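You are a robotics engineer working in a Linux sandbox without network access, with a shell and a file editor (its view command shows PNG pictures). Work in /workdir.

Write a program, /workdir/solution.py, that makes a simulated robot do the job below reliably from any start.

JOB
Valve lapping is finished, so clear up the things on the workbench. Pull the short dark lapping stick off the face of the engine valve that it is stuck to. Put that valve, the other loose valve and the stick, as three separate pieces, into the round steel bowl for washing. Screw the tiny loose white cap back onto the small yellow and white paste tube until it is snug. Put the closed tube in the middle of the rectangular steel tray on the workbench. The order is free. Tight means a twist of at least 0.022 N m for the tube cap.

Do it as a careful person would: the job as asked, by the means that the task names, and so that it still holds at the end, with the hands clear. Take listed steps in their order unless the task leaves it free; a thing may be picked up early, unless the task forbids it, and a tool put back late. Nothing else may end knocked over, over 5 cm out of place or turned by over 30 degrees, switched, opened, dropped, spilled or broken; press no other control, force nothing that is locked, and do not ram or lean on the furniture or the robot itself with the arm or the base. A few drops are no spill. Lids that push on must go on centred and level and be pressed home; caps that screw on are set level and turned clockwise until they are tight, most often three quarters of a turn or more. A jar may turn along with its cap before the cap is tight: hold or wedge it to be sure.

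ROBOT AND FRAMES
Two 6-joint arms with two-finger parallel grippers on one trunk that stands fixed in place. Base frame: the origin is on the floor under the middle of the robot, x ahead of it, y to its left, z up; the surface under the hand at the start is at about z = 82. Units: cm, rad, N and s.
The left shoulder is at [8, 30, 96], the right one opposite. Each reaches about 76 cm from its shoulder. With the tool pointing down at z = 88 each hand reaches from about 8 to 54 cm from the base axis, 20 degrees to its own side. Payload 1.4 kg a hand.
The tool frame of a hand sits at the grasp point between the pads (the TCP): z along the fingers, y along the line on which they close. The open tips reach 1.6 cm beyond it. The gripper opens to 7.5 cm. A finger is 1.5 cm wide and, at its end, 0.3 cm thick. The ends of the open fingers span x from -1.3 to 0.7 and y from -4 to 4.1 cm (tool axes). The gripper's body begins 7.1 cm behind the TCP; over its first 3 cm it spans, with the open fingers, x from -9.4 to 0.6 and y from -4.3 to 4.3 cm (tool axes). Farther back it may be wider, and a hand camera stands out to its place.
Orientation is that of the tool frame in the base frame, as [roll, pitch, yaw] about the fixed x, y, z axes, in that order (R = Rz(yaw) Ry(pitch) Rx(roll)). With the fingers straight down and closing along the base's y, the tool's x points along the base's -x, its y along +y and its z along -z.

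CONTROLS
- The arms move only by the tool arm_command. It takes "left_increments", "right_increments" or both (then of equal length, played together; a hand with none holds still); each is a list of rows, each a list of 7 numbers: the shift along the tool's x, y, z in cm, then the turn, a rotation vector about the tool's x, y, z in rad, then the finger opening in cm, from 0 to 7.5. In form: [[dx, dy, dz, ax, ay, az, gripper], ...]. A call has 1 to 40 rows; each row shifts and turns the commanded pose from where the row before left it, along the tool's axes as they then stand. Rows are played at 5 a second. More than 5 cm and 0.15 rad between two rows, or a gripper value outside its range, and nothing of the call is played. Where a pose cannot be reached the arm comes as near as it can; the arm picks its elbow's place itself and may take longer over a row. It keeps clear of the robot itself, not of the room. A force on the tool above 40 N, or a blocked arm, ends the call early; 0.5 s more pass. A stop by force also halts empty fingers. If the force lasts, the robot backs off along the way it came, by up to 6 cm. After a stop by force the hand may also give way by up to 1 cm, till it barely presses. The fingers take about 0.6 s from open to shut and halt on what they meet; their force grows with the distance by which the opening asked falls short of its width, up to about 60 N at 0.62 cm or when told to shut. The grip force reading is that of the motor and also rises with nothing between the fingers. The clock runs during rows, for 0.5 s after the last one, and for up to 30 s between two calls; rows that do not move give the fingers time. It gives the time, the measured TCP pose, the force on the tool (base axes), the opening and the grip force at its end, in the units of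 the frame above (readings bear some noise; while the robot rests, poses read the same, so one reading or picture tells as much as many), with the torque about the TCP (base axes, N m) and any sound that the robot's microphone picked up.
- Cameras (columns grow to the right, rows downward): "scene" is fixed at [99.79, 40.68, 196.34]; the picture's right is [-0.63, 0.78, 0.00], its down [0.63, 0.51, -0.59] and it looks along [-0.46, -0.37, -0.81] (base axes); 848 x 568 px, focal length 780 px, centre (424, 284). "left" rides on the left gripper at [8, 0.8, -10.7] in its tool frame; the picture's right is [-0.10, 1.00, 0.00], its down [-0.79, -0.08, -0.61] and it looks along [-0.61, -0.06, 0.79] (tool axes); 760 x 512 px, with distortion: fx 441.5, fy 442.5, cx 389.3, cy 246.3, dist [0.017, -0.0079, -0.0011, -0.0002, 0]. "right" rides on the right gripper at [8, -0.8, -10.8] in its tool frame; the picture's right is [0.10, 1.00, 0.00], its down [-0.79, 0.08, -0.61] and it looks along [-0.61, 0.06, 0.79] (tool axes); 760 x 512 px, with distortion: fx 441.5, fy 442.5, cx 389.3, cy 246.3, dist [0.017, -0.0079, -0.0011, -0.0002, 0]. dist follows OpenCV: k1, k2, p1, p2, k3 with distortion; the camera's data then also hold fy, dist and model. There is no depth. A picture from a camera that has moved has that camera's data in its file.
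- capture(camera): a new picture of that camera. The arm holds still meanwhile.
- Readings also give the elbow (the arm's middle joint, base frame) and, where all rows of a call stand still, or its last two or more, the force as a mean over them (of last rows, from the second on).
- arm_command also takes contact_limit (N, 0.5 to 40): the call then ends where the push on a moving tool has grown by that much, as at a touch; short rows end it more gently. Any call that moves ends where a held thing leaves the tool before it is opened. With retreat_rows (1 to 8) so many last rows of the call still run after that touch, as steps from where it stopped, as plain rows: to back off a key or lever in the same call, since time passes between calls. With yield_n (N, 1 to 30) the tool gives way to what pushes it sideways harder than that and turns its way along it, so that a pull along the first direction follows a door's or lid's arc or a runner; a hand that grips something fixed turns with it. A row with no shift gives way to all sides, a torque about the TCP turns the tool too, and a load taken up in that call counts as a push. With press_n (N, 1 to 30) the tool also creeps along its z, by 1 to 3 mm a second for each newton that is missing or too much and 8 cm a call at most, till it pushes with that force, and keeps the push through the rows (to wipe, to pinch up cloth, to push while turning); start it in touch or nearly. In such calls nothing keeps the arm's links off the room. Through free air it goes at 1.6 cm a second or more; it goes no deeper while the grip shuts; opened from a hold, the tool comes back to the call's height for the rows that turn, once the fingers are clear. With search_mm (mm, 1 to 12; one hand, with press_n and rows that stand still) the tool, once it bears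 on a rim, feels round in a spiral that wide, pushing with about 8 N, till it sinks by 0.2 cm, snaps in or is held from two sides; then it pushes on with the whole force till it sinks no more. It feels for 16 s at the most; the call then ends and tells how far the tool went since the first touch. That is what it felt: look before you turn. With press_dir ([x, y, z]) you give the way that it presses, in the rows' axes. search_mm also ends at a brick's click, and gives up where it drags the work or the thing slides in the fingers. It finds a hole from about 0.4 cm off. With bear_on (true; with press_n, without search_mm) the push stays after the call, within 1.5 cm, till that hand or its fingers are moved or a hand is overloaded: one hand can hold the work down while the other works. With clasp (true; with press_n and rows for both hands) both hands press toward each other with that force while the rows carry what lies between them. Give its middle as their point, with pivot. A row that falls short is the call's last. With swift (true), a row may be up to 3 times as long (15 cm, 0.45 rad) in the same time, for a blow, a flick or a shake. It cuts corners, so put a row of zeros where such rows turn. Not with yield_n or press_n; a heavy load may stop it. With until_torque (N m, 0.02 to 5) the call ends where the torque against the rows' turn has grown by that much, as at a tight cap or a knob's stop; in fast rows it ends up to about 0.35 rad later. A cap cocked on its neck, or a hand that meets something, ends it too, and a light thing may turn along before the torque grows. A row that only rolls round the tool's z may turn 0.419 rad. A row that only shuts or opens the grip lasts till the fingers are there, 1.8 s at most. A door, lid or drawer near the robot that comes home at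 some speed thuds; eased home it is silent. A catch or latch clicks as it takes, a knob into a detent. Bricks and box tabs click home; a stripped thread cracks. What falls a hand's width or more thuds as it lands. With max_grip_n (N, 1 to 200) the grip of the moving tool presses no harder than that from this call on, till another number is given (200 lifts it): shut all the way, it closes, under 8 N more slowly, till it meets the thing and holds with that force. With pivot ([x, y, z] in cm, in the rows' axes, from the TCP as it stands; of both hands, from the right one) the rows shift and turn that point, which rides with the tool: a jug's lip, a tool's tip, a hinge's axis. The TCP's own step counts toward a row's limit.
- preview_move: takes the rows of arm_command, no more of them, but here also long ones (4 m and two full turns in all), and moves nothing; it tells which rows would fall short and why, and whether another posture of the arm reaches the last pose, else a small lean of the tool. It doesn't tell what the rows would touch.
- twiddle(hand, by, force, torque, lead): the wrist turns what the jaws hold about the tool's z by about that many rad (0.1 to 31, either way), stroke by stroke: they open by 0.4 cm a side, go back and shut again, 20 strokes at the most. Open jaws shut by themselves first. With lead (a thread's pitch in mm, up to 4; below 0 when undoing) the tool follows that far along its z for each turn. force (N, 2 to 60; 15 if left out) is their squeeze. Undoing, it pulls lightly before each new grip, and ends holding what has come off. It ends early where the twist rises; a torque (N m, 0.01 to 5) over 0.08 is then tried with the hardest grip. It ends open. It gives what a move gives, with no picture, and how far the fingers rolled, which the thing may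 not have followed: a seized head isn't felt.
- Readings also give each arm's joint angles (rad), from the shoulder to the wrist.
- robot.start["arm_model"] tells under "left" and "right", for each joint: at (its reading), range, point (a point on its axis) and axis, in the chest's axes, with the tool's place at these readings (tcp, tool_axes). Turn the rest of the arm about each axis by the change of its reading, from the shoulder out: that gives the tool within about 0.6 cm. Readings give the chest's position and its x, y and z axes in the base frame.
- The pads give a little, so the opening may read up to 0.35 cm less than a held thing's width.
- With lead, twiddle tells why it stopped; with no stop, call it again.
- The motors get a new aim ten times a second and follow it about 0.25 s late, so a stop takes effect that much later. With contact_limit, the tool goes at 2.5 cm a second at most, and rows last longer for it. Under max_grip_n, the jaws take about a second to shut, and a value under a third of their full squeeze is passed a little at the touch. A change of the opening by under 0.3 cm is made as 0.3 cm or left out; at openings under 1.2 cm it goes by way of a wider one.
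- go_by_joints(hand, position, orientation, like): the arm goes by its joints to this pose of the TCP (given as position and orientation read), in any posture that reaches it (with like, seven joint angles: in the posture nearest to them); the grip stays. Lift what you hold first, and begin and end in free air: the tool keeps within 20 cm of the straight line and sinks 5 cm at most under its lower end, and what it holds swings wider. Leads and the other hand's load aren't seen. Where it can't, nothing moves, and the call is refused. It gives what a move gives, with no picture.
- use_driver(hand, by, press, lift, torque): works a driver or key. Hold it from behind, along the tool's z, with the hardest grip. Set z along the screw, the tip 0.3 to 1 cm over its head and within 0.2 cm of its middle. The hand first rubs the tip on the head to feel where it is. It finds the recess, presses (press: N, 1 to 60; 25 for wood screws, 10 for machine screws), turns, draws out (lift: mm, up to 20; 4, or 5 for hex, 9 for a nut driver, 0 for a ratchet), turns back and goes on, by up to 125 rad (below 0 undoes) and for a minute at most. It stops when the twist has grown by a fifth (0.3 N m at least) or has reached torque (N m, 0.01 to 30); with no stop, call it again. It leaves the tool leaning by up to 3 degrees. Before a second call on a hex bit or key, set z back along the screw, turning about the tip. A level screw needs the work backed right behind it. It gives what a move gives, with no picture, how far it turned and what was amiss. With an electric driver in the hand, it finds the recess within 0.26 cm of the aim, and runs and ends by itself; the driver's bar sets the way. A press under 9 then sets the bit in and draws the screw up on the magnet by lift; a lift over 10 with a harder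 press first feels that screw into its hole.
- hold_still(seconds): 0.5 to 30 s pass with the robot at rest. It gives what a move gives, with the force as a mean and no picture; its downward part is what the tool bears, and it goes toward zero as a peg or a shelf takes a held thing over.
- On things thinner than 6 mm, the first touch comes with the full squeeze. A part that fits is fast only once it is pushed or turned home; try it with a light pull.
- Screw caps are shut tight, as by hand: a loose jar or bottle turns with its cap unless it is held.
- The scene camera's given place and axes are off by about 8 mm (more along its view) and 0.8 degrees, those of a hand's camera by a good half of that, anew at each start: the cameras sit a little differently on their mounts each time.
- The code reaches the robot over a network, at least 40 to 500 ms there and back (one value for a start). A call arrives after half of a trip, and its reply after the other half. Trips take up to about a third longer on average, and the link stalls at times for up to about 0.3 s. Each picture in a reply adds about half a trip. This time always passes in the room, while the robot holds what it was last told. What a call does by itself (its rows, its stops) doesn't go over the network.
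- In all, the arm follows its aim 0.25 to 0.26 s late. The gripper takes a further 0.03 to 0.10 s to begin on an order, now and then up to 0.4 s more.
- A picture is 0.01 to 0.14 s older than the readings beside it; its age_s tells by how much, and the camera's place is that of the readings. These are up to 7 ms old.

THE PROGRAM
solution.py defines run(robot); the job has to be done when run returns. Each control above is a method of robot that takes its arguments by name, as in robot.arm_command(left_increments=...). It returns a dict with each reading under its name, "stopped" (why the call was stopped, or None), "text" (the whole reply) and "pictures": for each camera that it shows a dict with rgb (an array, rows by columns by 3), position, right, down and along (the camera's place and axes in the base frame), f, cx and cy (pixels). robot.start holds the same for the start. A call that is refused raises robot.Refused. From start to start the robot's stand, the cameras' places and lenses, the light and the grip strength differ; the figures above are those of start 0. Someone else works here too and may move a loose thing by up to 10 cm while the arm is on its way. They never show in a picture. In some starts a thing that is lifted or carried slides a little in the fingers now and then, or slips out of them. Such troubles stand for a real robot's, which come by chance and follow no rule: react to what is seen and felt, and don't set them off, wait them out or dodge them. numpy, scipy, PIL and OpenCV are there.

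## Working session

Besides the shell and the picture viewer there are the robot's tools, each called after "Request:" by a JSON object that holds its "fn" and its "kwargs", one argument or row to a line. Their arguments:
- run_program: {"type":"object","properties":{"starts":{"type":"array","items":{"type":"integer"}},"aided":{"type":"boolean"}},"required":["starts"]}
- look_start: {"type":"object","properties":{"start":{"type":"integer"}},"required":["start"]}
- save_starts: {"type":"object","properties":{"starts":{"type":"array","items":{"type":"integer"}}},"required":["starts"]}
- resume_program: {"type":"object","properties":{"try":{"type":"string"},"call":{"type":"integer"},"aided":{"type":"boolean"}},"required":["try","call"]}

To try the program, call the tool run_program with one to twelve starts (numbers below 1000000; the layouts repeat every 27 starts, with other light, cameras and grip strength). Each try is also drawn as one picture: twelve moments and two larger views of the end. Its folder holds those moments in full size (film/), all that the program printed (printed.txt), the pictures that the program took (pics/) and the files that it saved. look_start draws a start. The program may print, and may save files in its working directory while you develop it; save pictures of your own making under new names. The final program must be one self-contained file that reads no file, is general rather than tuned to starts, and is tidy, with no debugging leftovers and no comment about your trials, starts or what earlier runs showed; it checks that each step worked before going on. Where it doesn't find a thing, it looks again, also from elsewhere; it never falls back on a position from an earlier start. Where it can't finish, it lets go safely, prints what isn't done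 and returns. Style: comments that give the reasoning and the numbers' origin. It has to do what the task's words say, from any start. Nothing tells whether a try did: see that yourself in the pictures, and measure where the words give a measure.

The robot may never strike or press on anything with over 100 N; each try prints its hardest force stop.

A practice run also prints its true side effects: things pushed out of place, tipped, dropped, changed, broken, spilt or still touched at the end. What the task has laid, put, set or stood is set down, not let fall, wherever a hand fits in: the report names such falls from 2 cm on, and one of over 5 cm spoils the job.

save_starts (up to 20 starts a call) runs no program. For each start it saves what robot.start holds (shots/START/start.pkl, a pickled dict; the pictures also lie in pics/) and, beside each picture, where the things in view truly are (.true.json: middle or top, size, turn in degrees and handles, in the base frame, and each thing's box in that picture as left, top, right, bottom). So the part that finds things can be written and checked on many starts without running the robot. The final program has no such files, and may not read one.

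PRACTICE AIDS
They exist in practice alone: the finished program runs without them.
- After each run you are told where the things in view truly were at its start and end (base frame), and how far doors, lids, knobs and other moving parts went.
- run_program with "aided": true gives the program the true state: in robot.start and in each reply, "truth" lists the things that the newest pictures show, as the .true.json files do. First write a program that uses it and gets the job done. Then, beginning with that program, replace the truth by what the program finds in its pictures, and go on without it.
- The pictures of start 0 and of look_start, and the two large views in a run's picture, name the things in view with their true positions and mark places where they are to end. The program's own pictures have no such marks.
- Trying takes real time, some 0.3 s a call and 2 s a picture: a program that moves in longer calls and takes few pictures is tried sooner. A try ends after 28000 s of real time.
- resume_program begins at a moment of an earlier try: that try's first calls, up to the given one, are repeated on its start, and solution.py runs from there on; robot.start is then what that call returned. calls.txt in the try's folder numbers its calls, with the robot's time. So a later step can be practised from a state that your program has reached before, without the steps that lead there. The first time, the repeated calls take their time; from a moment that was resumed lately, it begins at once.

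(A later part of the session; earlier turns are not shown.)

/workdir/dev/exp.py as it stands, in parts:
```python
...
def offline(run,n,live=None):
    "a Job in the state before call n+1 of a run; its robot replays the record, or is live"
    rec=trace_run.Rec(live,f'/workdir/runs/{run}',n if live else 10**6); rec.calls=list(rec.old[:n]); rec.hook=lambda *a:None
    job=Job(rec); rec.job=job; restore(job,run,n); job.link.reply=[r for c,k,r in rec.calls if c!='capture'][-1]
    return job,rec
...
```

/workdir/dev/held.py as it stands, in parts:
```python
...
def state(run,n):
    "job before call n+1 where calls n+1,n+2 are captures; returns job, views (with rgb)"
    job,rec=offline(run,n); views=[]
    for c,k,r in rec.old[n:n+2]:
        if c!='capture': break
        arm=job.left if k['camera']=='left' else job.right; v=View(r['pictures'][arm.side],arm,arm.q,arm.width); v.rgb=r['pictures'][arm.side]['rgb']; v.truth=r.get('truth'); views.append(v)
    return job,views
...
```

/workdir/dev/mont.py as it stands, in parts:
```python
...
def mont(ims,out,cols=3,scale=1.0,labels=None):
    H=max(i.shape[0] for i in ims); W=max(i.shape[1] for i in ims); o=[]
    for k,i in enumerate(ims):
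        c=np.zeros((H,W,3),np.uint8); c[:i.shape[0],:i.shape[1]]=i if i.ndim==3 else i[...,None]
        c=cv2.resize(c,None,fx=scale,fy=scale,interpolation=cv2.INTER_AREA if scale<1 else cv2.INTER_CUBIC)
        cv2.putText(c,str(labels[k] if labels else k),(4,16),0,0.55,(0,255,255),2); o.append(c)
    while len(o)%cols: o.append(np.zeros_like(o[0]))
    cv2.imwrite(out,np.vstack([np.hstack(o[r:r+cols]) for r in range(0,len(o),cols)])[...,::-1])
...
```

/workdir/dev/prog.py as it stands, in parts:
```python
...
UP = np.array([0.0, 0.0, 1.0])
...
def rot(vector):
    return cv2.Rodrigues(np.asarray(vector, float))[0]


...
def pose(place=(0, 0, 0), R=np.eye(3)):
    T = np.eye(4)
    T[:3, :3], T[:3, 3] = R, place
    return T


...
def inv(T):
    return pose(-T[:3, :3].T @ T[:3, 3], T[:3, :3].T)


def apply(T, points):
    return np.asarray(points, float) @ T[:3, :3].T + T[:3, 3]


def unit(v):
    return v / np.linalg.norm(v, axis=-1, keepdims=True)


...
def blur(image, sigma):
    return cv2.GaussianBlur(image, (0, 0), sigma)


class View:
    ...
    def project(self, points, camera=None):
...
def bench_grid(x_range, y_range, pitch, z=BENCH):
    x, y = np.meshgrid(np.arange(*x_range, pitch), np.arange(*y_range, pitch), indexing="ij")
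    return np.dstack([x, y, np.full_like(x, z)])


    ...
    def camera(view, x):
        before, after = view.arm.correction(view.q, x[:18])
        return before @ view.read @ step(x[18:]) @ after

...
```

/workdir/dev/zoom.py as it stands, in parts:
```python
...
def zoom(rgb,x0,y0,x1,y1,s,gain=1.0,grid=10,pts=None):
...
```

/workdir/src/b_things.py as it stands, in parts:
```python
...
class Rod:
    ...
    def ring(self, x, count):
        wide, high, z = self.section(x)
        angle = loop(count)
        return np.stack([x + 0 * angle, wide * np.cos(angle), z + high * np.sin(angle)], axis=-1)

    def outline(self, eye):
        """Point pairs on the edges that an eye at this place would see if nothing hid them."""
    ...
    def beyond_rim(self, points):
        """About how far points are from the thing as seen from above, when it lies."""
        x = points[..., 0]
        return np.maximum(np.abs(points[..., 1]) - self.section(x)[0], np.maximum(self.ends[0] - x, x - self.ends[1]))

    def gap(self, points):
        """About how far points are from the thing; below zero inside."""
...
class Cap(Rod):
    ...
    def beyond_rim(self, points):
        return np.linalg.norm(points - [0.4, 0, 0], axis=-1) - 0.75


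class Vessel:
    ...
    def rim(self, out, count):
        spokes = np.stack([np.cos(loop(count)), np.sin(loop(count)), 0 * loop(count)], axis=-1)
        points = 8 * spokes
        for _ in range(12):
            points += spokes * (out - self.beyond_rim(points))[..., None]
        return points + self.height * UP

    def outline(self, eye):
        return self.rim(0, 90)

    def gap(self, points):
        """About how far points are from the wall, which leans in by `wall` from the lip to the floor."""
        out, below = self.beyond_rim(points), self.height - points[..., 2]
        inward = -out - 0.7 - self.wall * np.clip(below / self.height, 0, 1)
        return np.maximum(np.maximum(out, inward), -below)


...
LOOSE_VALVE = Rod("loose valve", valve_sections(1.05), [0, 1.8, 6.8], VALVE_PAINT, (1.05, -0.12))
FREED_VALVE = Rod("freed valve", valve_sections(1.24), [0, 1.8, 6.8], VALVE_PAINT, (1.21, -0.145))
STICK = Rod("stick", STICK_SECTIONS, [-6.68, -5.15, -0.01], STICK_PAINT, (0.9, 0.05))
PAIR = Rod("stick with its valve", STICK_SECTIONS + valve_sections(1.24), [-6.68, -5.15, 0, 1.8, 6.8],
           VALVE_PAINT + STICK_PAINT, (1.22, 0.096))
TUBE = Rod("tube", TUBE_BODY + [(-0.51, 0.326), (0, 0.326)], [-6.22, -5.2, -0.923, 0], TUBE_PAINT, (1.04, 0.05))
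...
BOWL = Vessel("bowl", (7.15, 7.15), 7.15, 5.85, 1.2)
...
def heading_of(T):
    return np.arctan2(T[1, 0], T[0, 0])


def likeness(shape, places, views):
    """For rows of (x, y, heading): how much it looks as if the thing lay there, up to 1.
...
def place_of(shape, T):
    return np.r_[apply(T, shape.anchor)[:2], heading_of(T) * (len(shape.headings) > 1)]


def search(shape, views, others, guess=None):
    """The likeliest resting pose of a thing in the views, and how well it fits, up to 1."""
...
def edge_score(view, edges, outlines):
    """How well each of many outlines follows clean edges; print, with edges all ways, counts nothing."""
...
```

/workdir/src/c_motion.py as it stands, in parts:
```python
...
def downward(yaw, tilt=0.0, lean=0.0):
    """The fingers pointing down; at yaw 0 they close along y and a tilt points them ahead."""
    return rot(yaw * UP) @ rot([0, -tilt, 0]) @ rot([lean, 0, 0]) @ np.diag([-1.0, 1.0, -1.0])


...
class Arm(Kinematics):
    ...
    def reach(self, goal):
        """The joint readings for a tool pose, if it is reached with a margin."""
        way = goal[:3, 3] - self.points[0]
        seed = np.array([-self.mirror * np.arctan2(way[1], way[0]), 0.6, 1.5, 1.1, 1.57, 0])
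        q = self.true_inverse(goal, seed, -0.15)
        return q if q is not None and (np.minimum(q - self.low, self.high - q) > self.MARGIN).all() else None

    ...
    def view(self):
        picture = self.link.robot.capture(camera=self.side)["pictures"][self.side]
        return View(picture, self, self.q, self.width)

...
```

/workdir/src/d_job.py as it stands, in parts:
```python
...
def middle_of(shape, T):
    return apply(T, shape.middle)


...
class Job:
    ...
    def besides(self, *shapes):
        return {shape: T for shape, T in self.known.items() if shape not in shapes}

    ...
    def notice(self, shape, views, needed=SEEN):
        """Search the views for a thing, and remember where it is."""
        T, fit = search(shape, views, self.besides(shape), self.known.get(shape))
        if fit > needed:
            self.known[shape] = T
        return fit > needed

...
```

```bash
cd /workdir; cat dev/exp.py dev/mont.py dev/zoom.py; cat > dev/t33.py <<'E'
import sys,pickle,re; sys.path.insert(0,'/workdir/dev')
from exp import *
from mont import mont
from zoom import zoom
from held import state
ims=[]
for s in (2,3,6,0):
    run=f'runs/021_start{s}'
    ns=sorted({int(l.split()[0]) for l in open(run+'/log.txt') if 'on_floor' in l and 'tube' not in l})
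    for n in ns:
        job,(v,*_)=state(run,n-1); c=v.project(job.known[BOWL][:3,3]+[0,0,1]).astype(int)
        x0,y0=np.clip(c[0]-140,0,480),np.clip(c[1]-140,0,232)
        ims.append(v.rgb[y0:y0+280,x0:x0+280])
mont(ims,'dev/o.png',3,1.3)
E
python3 dev/t33.py
```

```text
import sys,pickle,traceback; sys.path.insert(0,'/workdir/dev')
import prog,trace_run; from prog import *
SHAPES={s.name:s for s in vars(prog).values() if isinstance(s,(Rod,Vessel))}
def restore(job,run,n):
    st=pickle.load(open(f'/workdir/runs/{run}/states.pkl','rb'))[n]; job.known={SHAPES[k]:T for k,T in st['known'].items()}
    for a,d in zip(job.arms,st['arms']): vars(a).update(d); a.load=SHAPES.get(d['load'])
def offline(run,n,live=None):
    "a Job in the state before call n+1 of a run; its robot replays the record, or is live"
    rec=trace_run.Rec(live,f'/workdir/runs/{run}',n if live else 10**6); rec.calls=list(rec.old[:n]); rec.hook=lambda *a:None
    job=Job(rec); rec.job=job; restore(job,run,n); job.link.reply=[r for c,k,r in rec.calls if c!='capture'][-1]
    return job,rec
def resume(run,n,f):
    def go(robot):
        job,rec=offline(run,n,robot); out=open('log.txt','w'); trace_run.instrument(vars(prog),rec,out)
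        try: f(job)
        except Exception: print(traceback.format_exc().splitlines()[-1]); print(traceback.format_exc(),file=out)
        finally: pickle.dump((rec.start,rec.calls),open('rec.pkl','wb')); rec.keep(); pickle.dump(rec.states,open('states.pkl','wb')); out.close()
    return go
import sys,pickle,cv2,numpy as np
def mont(ims,out,cols=3,scale=1.0,labels=None):
    H=max(i.shape[0] for i in ims); W=max(i.shape[1] for i in ims); o=[]
    for k,i in enumerate(ims):
        c=np.zeros((H,W,3),np.uint8); c[:i.shape[0],:i.shape[1]]=i if i.ndim==3 else i[...,None]
        c=cv2.resize(c,None,fx=scale,fy=scale,interpolation=cv2.INTER_AREA if scale<1 else cv2.INTER_CUBIC)
        cv2.putText(c,str(labels[k] if labels else k),(4,16),0,0.55,(0,255,255),2); o.append(c)
    while len(o)%cols: o.append(np.zeros_like(o[0]))
    cv2.imwrite(out,np.vstack([np.hstack(o[r:r+cols]) for r in range(0,len(o),cols)])[...,::-1])
if __name__=='__main__':
    d=pickle.load(open(sys.argv[1]+'/data.pkl','rb'))['shots']
    idx=eval(sys.argv[2]) if len(sys.argv)>2 else range(len(d))
    mont([d[i]['rgb'] for i in idx],'/workdir/dev/o.png',int(sys.argv[3]) if len(sys.argv)>3 else 3,float(sys.argv[4]) if len(sys.argv)>4 else 0.6,[f"{i} {d[i]['cam']} {d[i]['tag']}" for i in idx])
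import cv2,numpy as np
def zoom(rgb,x0,y0,x1,y1,s,gain=1.0,grid=10,pts=None):
    a=np.clip(rgb[y0:y1,x0:x1]*gain,0,255).astype(np.uint8); a=cv2.resize(a,None,fx=s,fy=s,interpolation=cv2.INTER_CUBIC)
    if grid:
        for x in range(-(-x0//grid)*grid,x1,grid):
            u=int((x-x0+.5)*s); cv2.line(a,(u,0),(u,6),(255,255,0),1); cv2.putText(a,str(x),(u-12,30),0,0.35,(255,255,0),1)
            for y in range(-(-y0//grid)*grid,y1,grid): a[int((y-y0+.5)*s),u]=(0,255,255)
        for y in range(-(-y0//grid)*grid,y1,grid):
            v=int((y-y0+.5)*s); cv2.line(a,(0,v),(6,v),(255,255,0),1); cv2.putText(a,str(y),(8,v+4),0,0.35,(255,255,0),1)
    for k,P in enumerate(pts or []):
        for u,v in np.reshape(P,(-1,2)):
            if np.isfinite(u+v) and abs(u)+abs(v)<1e4: cv2.circle(a,(int((u-x0+.5)*s*16),int((v-y0+.5)*s*16)),16,[(0,255,0),(255,0,0),(0,128,255)][k%3],-1,cv2.LINE_AA,4)
    return aTraceback (most recent call last):
  File "/workdir/dev/t33.py", line 11, in <module>
    job,(v,*_)=state(run,n-1); c=v.project(job.known[BOWL][:3,3]+[0,0,1]).astype(int)
               ~~~~~^^^^^^^^^
  File "/workdir/dev/held.py", line 7, in state
    job,rec=offline(run,n); views=[]
            ~~~~~~~^^^^^^^
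  File "/workdir/dev/exp.py", line 9, in offline
    rec=trace_run.Rec(live,f'/workdir/runs/{run}',n if live else 10**6); rec.calls=list(rec.old[:n]); rec.hook=lambda *a:None
  File "/workdir/dev/trace_run.py", line 7, in __init__
    s.start,s.old=pickle.load(open(old+'/rec.pkl','rb')) if old else (robot.start,[])
                              ~~~~^^^^^^^^^^^^^^^^^^^^^
FileNotFoundError: [Errno 2] No such file or directory: '/workdir/runs/runs/021_start2/rec.pkl'
```

View /workdir/dev/o.png

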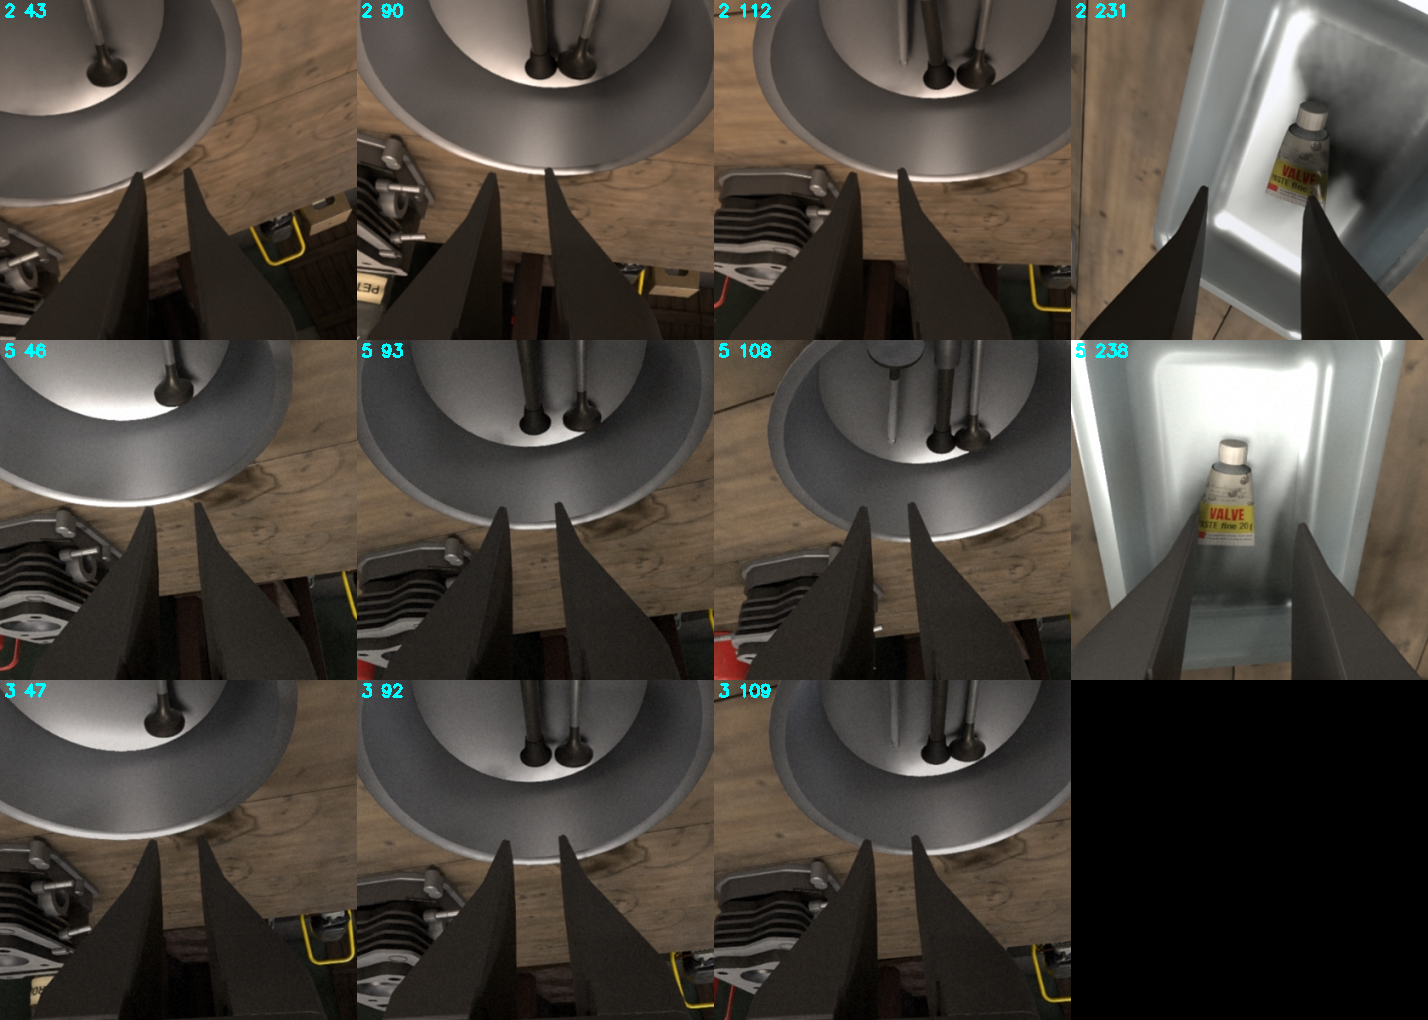

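```bash
cd /workdir; sed -i "s#state(run,n-1)#state(run[5:],n-1)#" dev/t33.py; python3 dev/t33.py
```

```text
(no output)
```

View /workdir/dev/o.png

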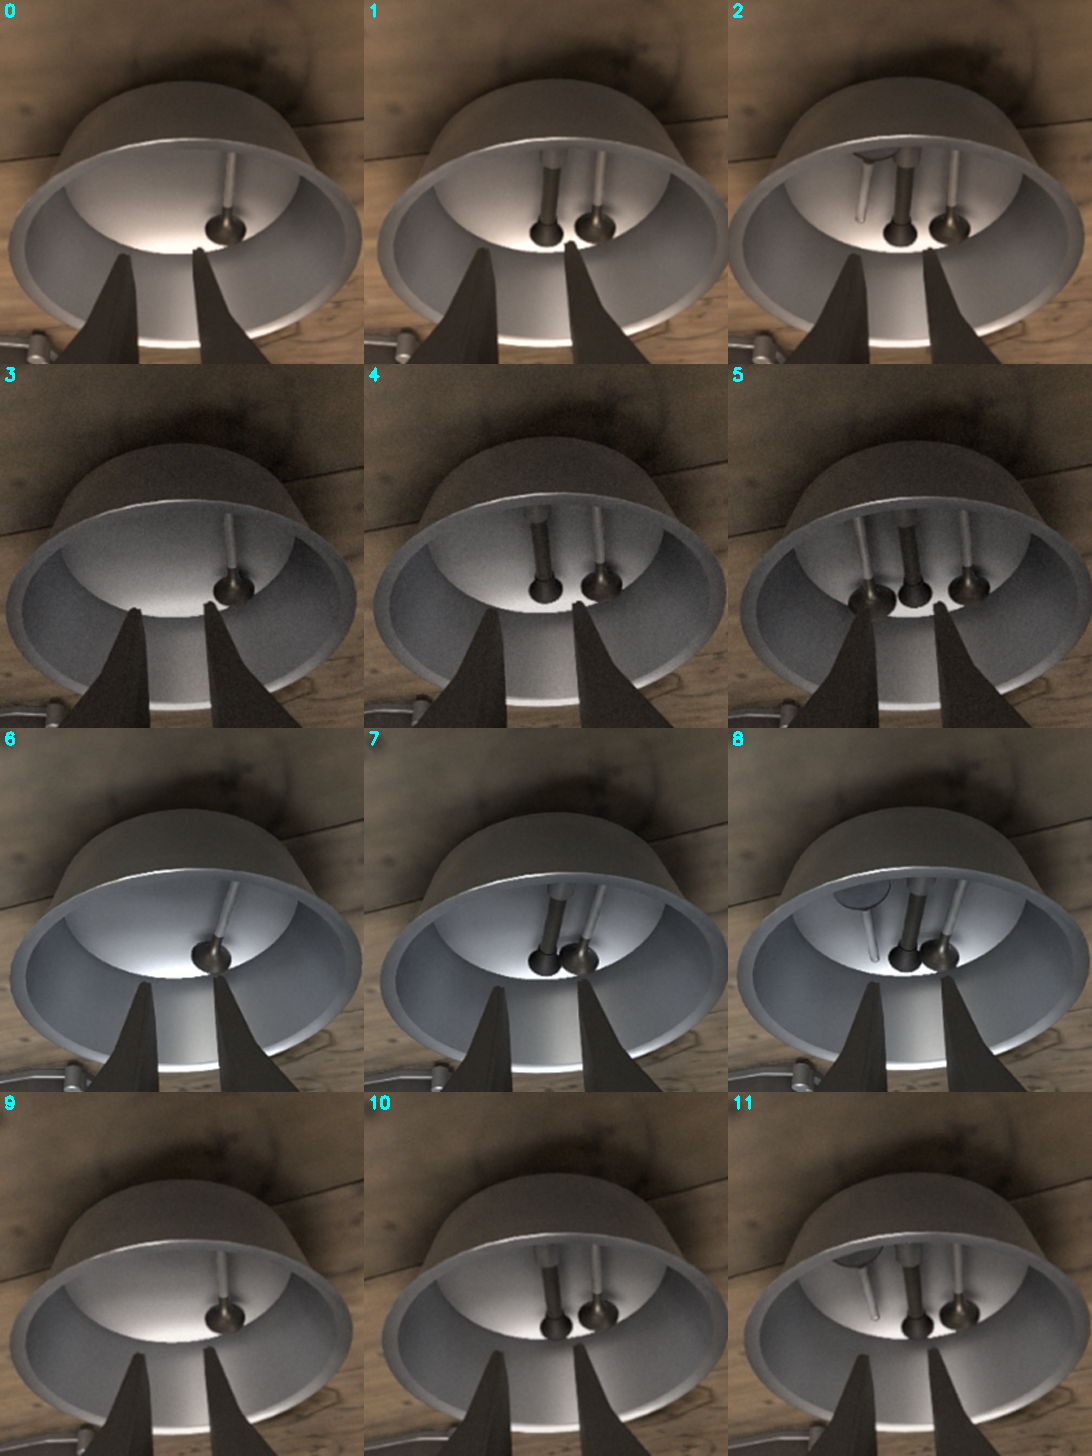

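```bash
cd /workdir; cat > dev/t34.py <<'E'
import sys,pickle,re; sys.path.insert(0,'/workdir/dev')
from exp import *
from mont import mont
from zoom import zoom
from held import state
ims=[]
for run,n,sh in [('021_start3',207,FREED_VALVE),('021_start3',189,FREED_VALVE),('021_start3',90,PAIR),('021_start3',239,TUBE),('021_start0',81,BOWL),('021_start2',121,TUBE)]:
    job,(v,*_)=state(run,n-1); T,f=search(sh,[v],job.besides(sh),job.known.get(sh))
    p=place_of(sh,T); print(run,n,sh.name,p,f,likeness(sh,p[None],[v]))
    P=apply(T,sh.outline(apply(inv(T),v.camera[:3,3])))[:,0]
    ims.append(zoom(v.rgb,0,0,760,512,1,1.3,0,[v.project(P[::2])]))
mont(ims,'dev/o.png',2,1)
E
python3 dev/t34.py
```

```text
021_start3 207 freed valve [51.55  4.32  0.99] 0.8774403290755608 [0.83]
021_start3 189 freed valve [51.33  3.92 -2.1 ] 0.6345663885389652 [0.65]
021_start3 90 stick with its valve [42.32 13.56  0.01] 0.5815128146407369 [0.73]
021_start3 239 tube [45.75 -2.35 -0.19] 0.4440479444793556 [0.25]
021_start0 81 bowl [57.21 19.79  0.  ] 0.6769895601931538 [0.89]
021_start2 121 tube [39.   -2.34 -1.11] 0.6438524031766937 [0.63]
```

View /workdir/dev/o.png

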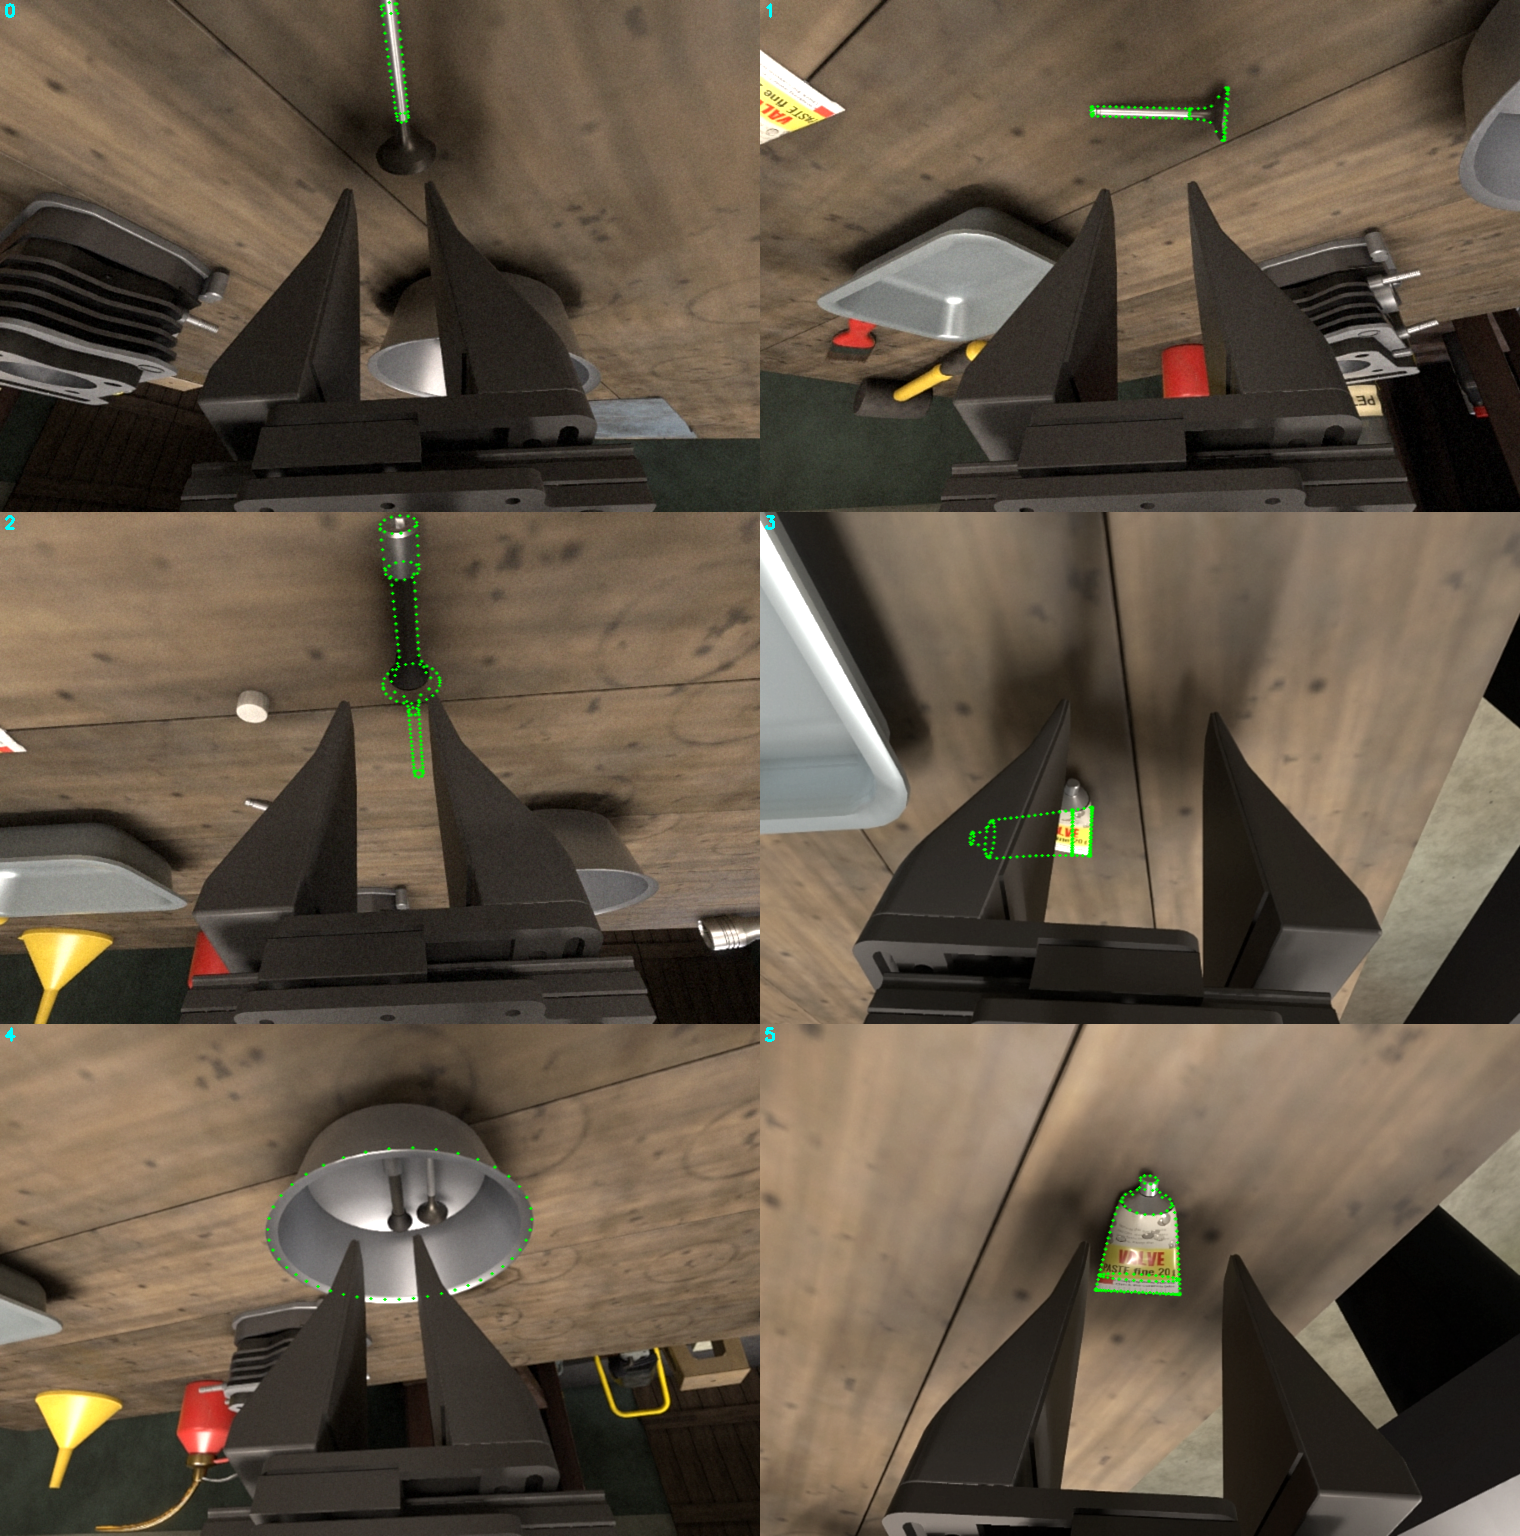

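```bash
cd /workdir; cat > dev/t35.py <<'E'
import sys,pickle,re,time; sys.path.insert(0,'/workdir/dev')
from exp import *
from mont import mont
from zoom import zoom
from held import state
def look_into(vessel, at, view):
    def pixels(out, down):
        return [view.project(apply(at, vessel.rim(out, 60)[:, 0] - down * UP)).round().astype(np.int32)]
    inside = cv2.fillPoly(np.zeros(view.size[::-1], np.uint8), pixels(-0.95, 0), 1)
    cv2.polylines(inside, pixels(FL, vessel.height - vessel.floor), True, 0, 9)
    view.edges *= (inside * view.layers[..., 3])[..., None]
def on_floor(shape, vessel, at, view):
    grid = bench_grid((-9, 9), (-9, 9), 0.15, vessel.floor).reshape(-1, 3)
    grid = apply(at, grid[vessel.beyond_rim(grid) < -3.4])  # half a piece's length from the rim
    edges, eye, found = blur(view.edges, 1.5), view.camera[:3, 3] - at[:3, 3], []
    for heading in shape.headings:
        T = pose(R=rot(heading * UP)) @ pose(-shape.middle * [1, 0, 0]) @ shape.rest
        pairs = shape.outline(apply(inv(T), eye))[::2]
        pairs = pairs[shape.gap(pairs[:, 0] + 0.1 * unit(apply(inv(T), eye))) > -0.03]
        scores = edge_score(view, edges, apply(T, pairs) + grid[:, None, None])
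        found.append((scores.max(), pose(grid[scores.argmax()]) @ T))
    fit,T=max(found,key=lambda i:i[0])
    for a, b in zip(shape.sections[:, 0], shape.sections[1:, 0]):
        corners = view.project(apply(T, np.r_[shape.ring(a, 12), shape.ring(b, 12)][:, 0]))
        corners = cv2.convexHull(corners.round().astype(np.int32))
        cv2.polylines(cv2.fillPoly(view.edges, [corners], 0), [corners], True, 0, 7)
    return T, fit
ims=[]; FL=-1.9
for s in (2,3,6,0):
    run=f'runs/021_start{s}'
    ns=sorted({int(l.split()[0]) for l in open(run+'/log.txt') if 'on_floor' in l and 'tube' not in l})
    for j,n in enumerate(ns):
        job,(v,*_)=state(run[5:],n-1); job.notice(BOWL,[v]); at=job.known[BOWL]; c=v.project(at[:3,3]+[0,0,1]).astype(int)
        x0,y0=np.clip(c[0]-110,0,480),np.clip(c[1]-90,0,232)
        look_into(BOWL,at,v); E=np.sqrt(v.edges[...,0]+v.edges[...,2])*700; t=time.time()
        order=[[LOOSE_VALVE,STICK],[STICK,LOOSE_VALVE,FREED_VALVE],[STICK,LOOSE_VALVE,FREED_VALVE,FREED_VALVE]][j]
        R=[on_floor(sh,BOWL,at,v) for sh in order]
        print(s,n,['%s %.2f %s'%(sh.name[:5],f,np.r_[(middle_of(sh,T)-at[:3,3])[:2],heading_of(T)].round(1)) for sh,(T,f) in zip(order,R)],'%.1f'%(time.time()-t))
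        ims.append(zoom(np.dstack([E]*3),x0,y0,x0+220,y0+150,2,1,0,[v.project(apply(T,sh.outline(apply(inv(T),v.camera[:3,3])))[::2,0]) for sh,(T,f) in list(zip(order,R))[:-1]]))
mont(ims,'dev/o.png',3,1)
E
python3 dev/t35.py
```

```text
2 42 ['loose 0.35 [-0.1  2.2  3. ]', 'stick 0.16 [ 0.8 -1.9  1.5]'] 7.6
2 88 ['stick 0.38 [ 0.5 -0.2 -0.2]', 'loose 0.34 [-0.1  2.2  3. ]', 'freed 0.13 [ 0.7 -2.1 -1.4]'] 10.4
2 104 ['stick 0.41 [ 0.5 -0.  -0.2]', 'loose 0.33 [0.  2.2 3. ]', 'freed 0.19 [-0.3 -1.6 -0.3]', 'freed 0.11 [-0.9  2.  -2.7]'] 14.3
3 42 ['loose 0.31 [0.2 2.5 3. ]', 'stick 0.14 [ 2.3 -1.8  1.5]'] 6.3
3 205 ['stick 0.34 [ 0.  -0.2 -0.1]', 'loose 0.32 [0.  2.5 3. ]', 'freed 0.14 [0.3 0.6 2.8]'] 9.7
3 229 ['stick 0.32 [ 0.2 -0.2 -0.1]', 'loose 0.32 [0.  2.5 3. ]', 'freed 0.28 [-0.4 -2.3  3. ]', 'freed 0.14 [0.3 0.6 2.8]'] 13.1
6 42 ['loose 0.31 [0.6 2.1 2.7]', 'stick 0.14 [ 1.4 -1.8 -1.5]'] 7.2
6 86 ['stick 0.33 [ 0.6  0.1 -0.4]', 'loose 0.27 [0.8 2.1 2.7]', 'freed 0.11 [ 0.8 -2.1 -1.7]'] 11.5
6 103 ['stick 0.34 [ 0.6  0.1 -0.4]', 'loose 0.28 [0.6 2.1 2.7]', 'freed 0.21 [-0.7 -1.1  2.7]', 'freed 0.11 [-0.3 -1.9 -1.9]'] 14.8
0 42 ['loose 0.27 [0.3 2.2 2.9]', 'stick 0.17 [ 1.5 -0.8 -1.7]'] 7.7
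0 81 ['stick 0.33 [ 0.9 -0.2 -0.2]', 'loose 0.30 [0.5 2.1 2.9]', 'freed 0.15 [ 1.2 -2.4 -1.5]'] 11.5
0 97 ['stick 0.34 [ 0.9 -0.2 -0.2]', 'loose 0.30 [0.5 2.1 2.9]', 'freed 0.21 [-0.7 -1.7  2.9]', 'freed 0.14 [-1.3 -2.2 -1.9]'] 16.1
```

View /workdir/dev/o.png

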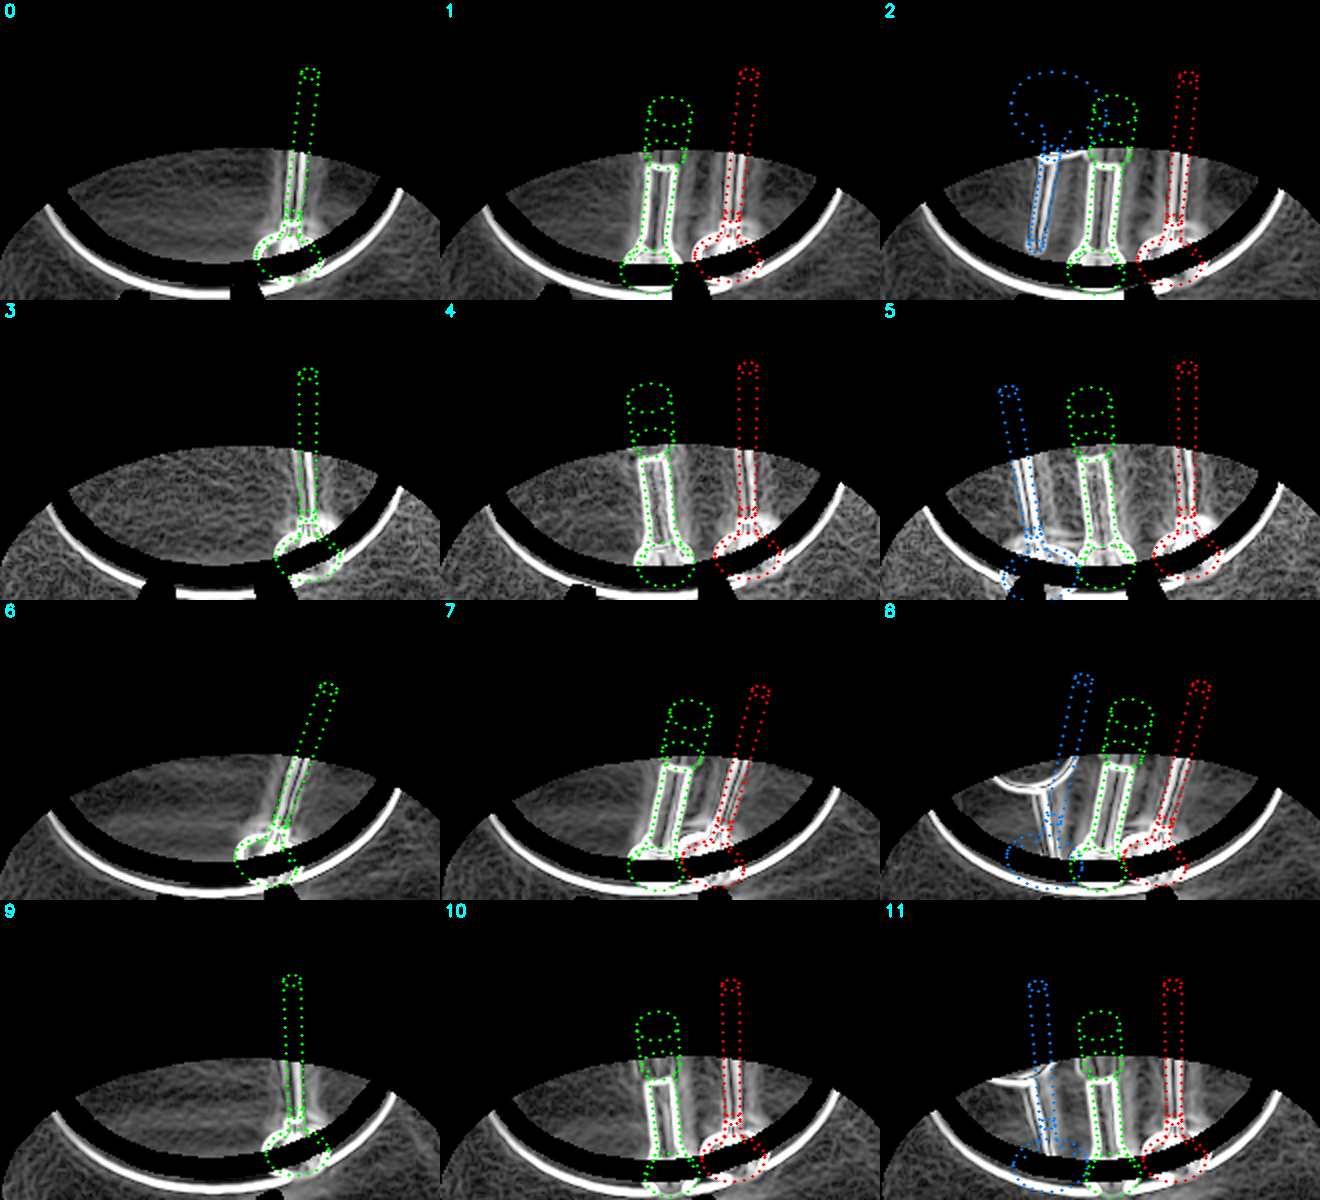

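```bash
cd /workdir; cat > dev/t36.py <<'E'
import sys,pickle,re,time; sys.path.insert(0,'/workdir/dev')
from exp import *
job,rec=offline('021_start6',40); arm=job.left
for p in [(58,18),(63,18),(63,28),(66,10),(40,0),(50,0),(33,5)]:
  point=np.r_[p,82.]
  for far in (23,28,33):
    aim=np.array([8,0,-10.7])+far*np.array([-0.39,0,0.92]); ahead=np.arctan2(*(point-arm.points[0])[1::-1]); res=[]
    for yaw in np.arange(-2,2.1,.5):
        for tilt in np.arange(-.2,.8,.1):
            R=downward(ahead,tilt)@rot([0,0,-yaw]); T=pose(point-R@aim,R)
            if arm.reach(T) is not None: res.append((round(np.degrees(np.arccos(-(R@[-.39,0,.92])[2]))),round(yaw,1),round(tilt,1),round(T[2,3]-82)));break
    print(p,far,[tuple(map(float,r)) for r in sorted(res)[:5]],[float(r[0]) for r in res if r[1]==0])
E
python3 dev/t36.py
```

```text
(58, 18) 23 [(21.0, -2.0, 0.2, 10.0), (21.0, 2.0, 0.2, 10.0), (26.0, -1.5, 0.2, 10.0), (26.0, 1.5, 0.2, 10.0), (35.0, -1.0, 0.3, 10.0)] [40.0]
(58, 18) 28 [(21.0, -2.0, 0.2, 15.0), (21.0, 2.0, 0.2, 15.0), (26.0, -1.5, 0.2, 15.0), (26.0, 1.5, 0.2, 15.0), (35.0, -1.0, 0.3, 14.0)] [40.0]
(58, 18) 33 [(29.0, -1.5, 0.3, 19.0), (29.0, 1.5, 0.3, 19.0), (35.0, -1.0, 0.3, 18.0), (35.0, 1.0, 0.3, 18.0), (39.0, -0.5, 0.3, 18.0)] [40.0]
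(63, 18) 23 [(22.0, -2.0, 0.3, 10.0), (22.0, 2.0, 0.3, 10.0), (29.0, -1.5, 0.3, 10.0), (29.0, 1.5, 0.3, 10.0), (40.0, -1.0, 0.4, 9.0)] [46.0]
(63, 18) 28 [(22.0, -2.0, 0.3, 15.0), (29.0, -1.5, 0.3, 14.0), (29.0, 1.5, 0.3, 14.0), (40.0, -1.0, 0.4, 13.0), (40.0, 1.0, 0.4, 13.0)] [46.0]
(63, 18) 33 [(33.0, -1.5, 0.4, 18.0), (33.0, 1.5, 0.4, 18.0), (40.0, -1.0, 0.4, 17.0), (40.0, 1.0, 0.4, 17.0), (44.0, -0.5, 0.4, 16.0)] [46.0]
(63, 28) 23 [(22.0, -2.0, 0.3, 10.0), (22.0, 2.0, 0.3, 10.0), (29.0, -1.5, 0.3, 10.0), (29.0, 1.5, 0.3, 10.0), (40.0, -1.0, 0.4, 9.0)] [46.0]
(63, 28) 28 [(22.0, -2.0, 0.3, 15.0), (24.0, 2.0, 0.4, 14.0), (29.0, -1.5, 0.3, 14.0), (29.0, 1.5, 0.3, 14.0), (35.0, -1.0, 0.3, 14.0)] [46.0]
(63, 28) 33 [(29.0, -1.5, 0.3, 19.0), (29.0, 1.5, 0.3, 19.0), (35.0, -1.0, 0.3, 18.0), (35.0, 1.0, 0.3, 18.0), (39.0, -0.5, 0.3, 18.0)] [40.0]
(66, 10) 23 [(24.0, -2.0, 0.4, 10.0), (24.0, 2.0, 0.4, 10.0), (37.0, -1.5, 0.5, 9.0), (37.0, 1.5, 0.5, 9.0), (45.0, -1.0, 0.5, 9.0)] [57.0]
(66, 10) 28 [(24.0, -2.0, 0.4, 14.0), (37.0, -1.5, 0.5, 13.0), (37.0, 1.5, 0.5, 13.0), (45.0, -1.0, 0.5, 12.0), (45.0, 1.0, 0.5, 12.0)] [52.0]
(66, 10) 33 [(37.0, -1.5, 0.5, 17.0), (37.0, 1.5, 0.5, 17.0), (45.0, -1.0, 0.5, 16.0), (45.0, 1.0, 0.5, 16.0), (50.0, -0.5, 0.5, 15.0)] [52.0]
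(40, 0) 23 [(23.0, -2.0, 0.0, 10.0), (23.0, -1.5, 0.0, 10.0), (23.0, 1.5, 0.0, 10.0), (23.0, 2.0, 0.0, 10.0), (27.0, -1.0, 0.1, 10.0)] [29.0]
(40, 0) 28 [(21.0, -2.0, 0.1, 15.0), (21.0, 2.0, 0.1, 15.0), (24.0, -1.5, 0.1, 15.0), (24.0, 1.5, 0.1, 15.0), (27.0, -1.0, 0.1, 15.0)] [29.0]
(40, 0) 33 [(26.0, -1.5, 0.2, 19.0), (26.0, 1.5, 0.2, 19.0), (31.0, -1.0, 0.2, 19.0), (31.0, 1.0, 0.2, 19.0), (34.0, -0.5, 0.2, 18.0)] [34.0]
(50, 0) 23 [(21.0, -2.0, 0.1, 10.0), (21.0, 2.0, 0.2, 10.0), (26.0, -1.5, 0.2, 10.0), (26.0, 1.5, 0.2, 10.0), (35.0, -1.0, 0.3, 10.0)] [40.0]
(50, 0) 28 [(21.0, -2.0, 0.2, 15.0), (21.0, 2.0, 0.2, 15.0), (26.0, -1.5, 0.2, 15.0), (26.0, 1.5, 0.2, 15.0), (35.0, -1.0, 0.3, 14.0)] [40.0]
(50, 0) 33 [(29.0, -1.5, 0.3, 19.0), (29.0, 1.5, 0.3, 19.0), (35.0, -1.0, 0.3, 18.0), (35.0, 1.0, 0.3, 18.0), (39.0, -0.5, 0.3, 18.0)] [40.0]
(33, 5) 23 [(17.0, 0.0, -0.1, 11.0), (18.0, -0.5, -0.1, 10.0), (18.0, 0.5, -0.1, 10.0), (21.0, -1.0, -0.1, 10.0), (21.0, 1.0, -0.1, 10.0)] [17.0]
(33, 5) 28 [(23.0, -2.0, 0.0, 15.0), (23.0, -1.5, 0.0, 15.0), (23.0, -1.0, 0.0, 15.0), (23.0, -0.5, 0.0, 15.0), (23.0, 0.0, 0.0, 15.0)] [23.0]
(33, 5) 33 [(24.0, -1.5, 0.1, 20.0), (24.0, 1.5, 0.1, 20.0), (27.0, -1.0, 0.1, 19.0), (27.0, 1.0, 0.1, 19.0), (28.0, -0.5, 0.1, 19.0)] [29.0]
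```

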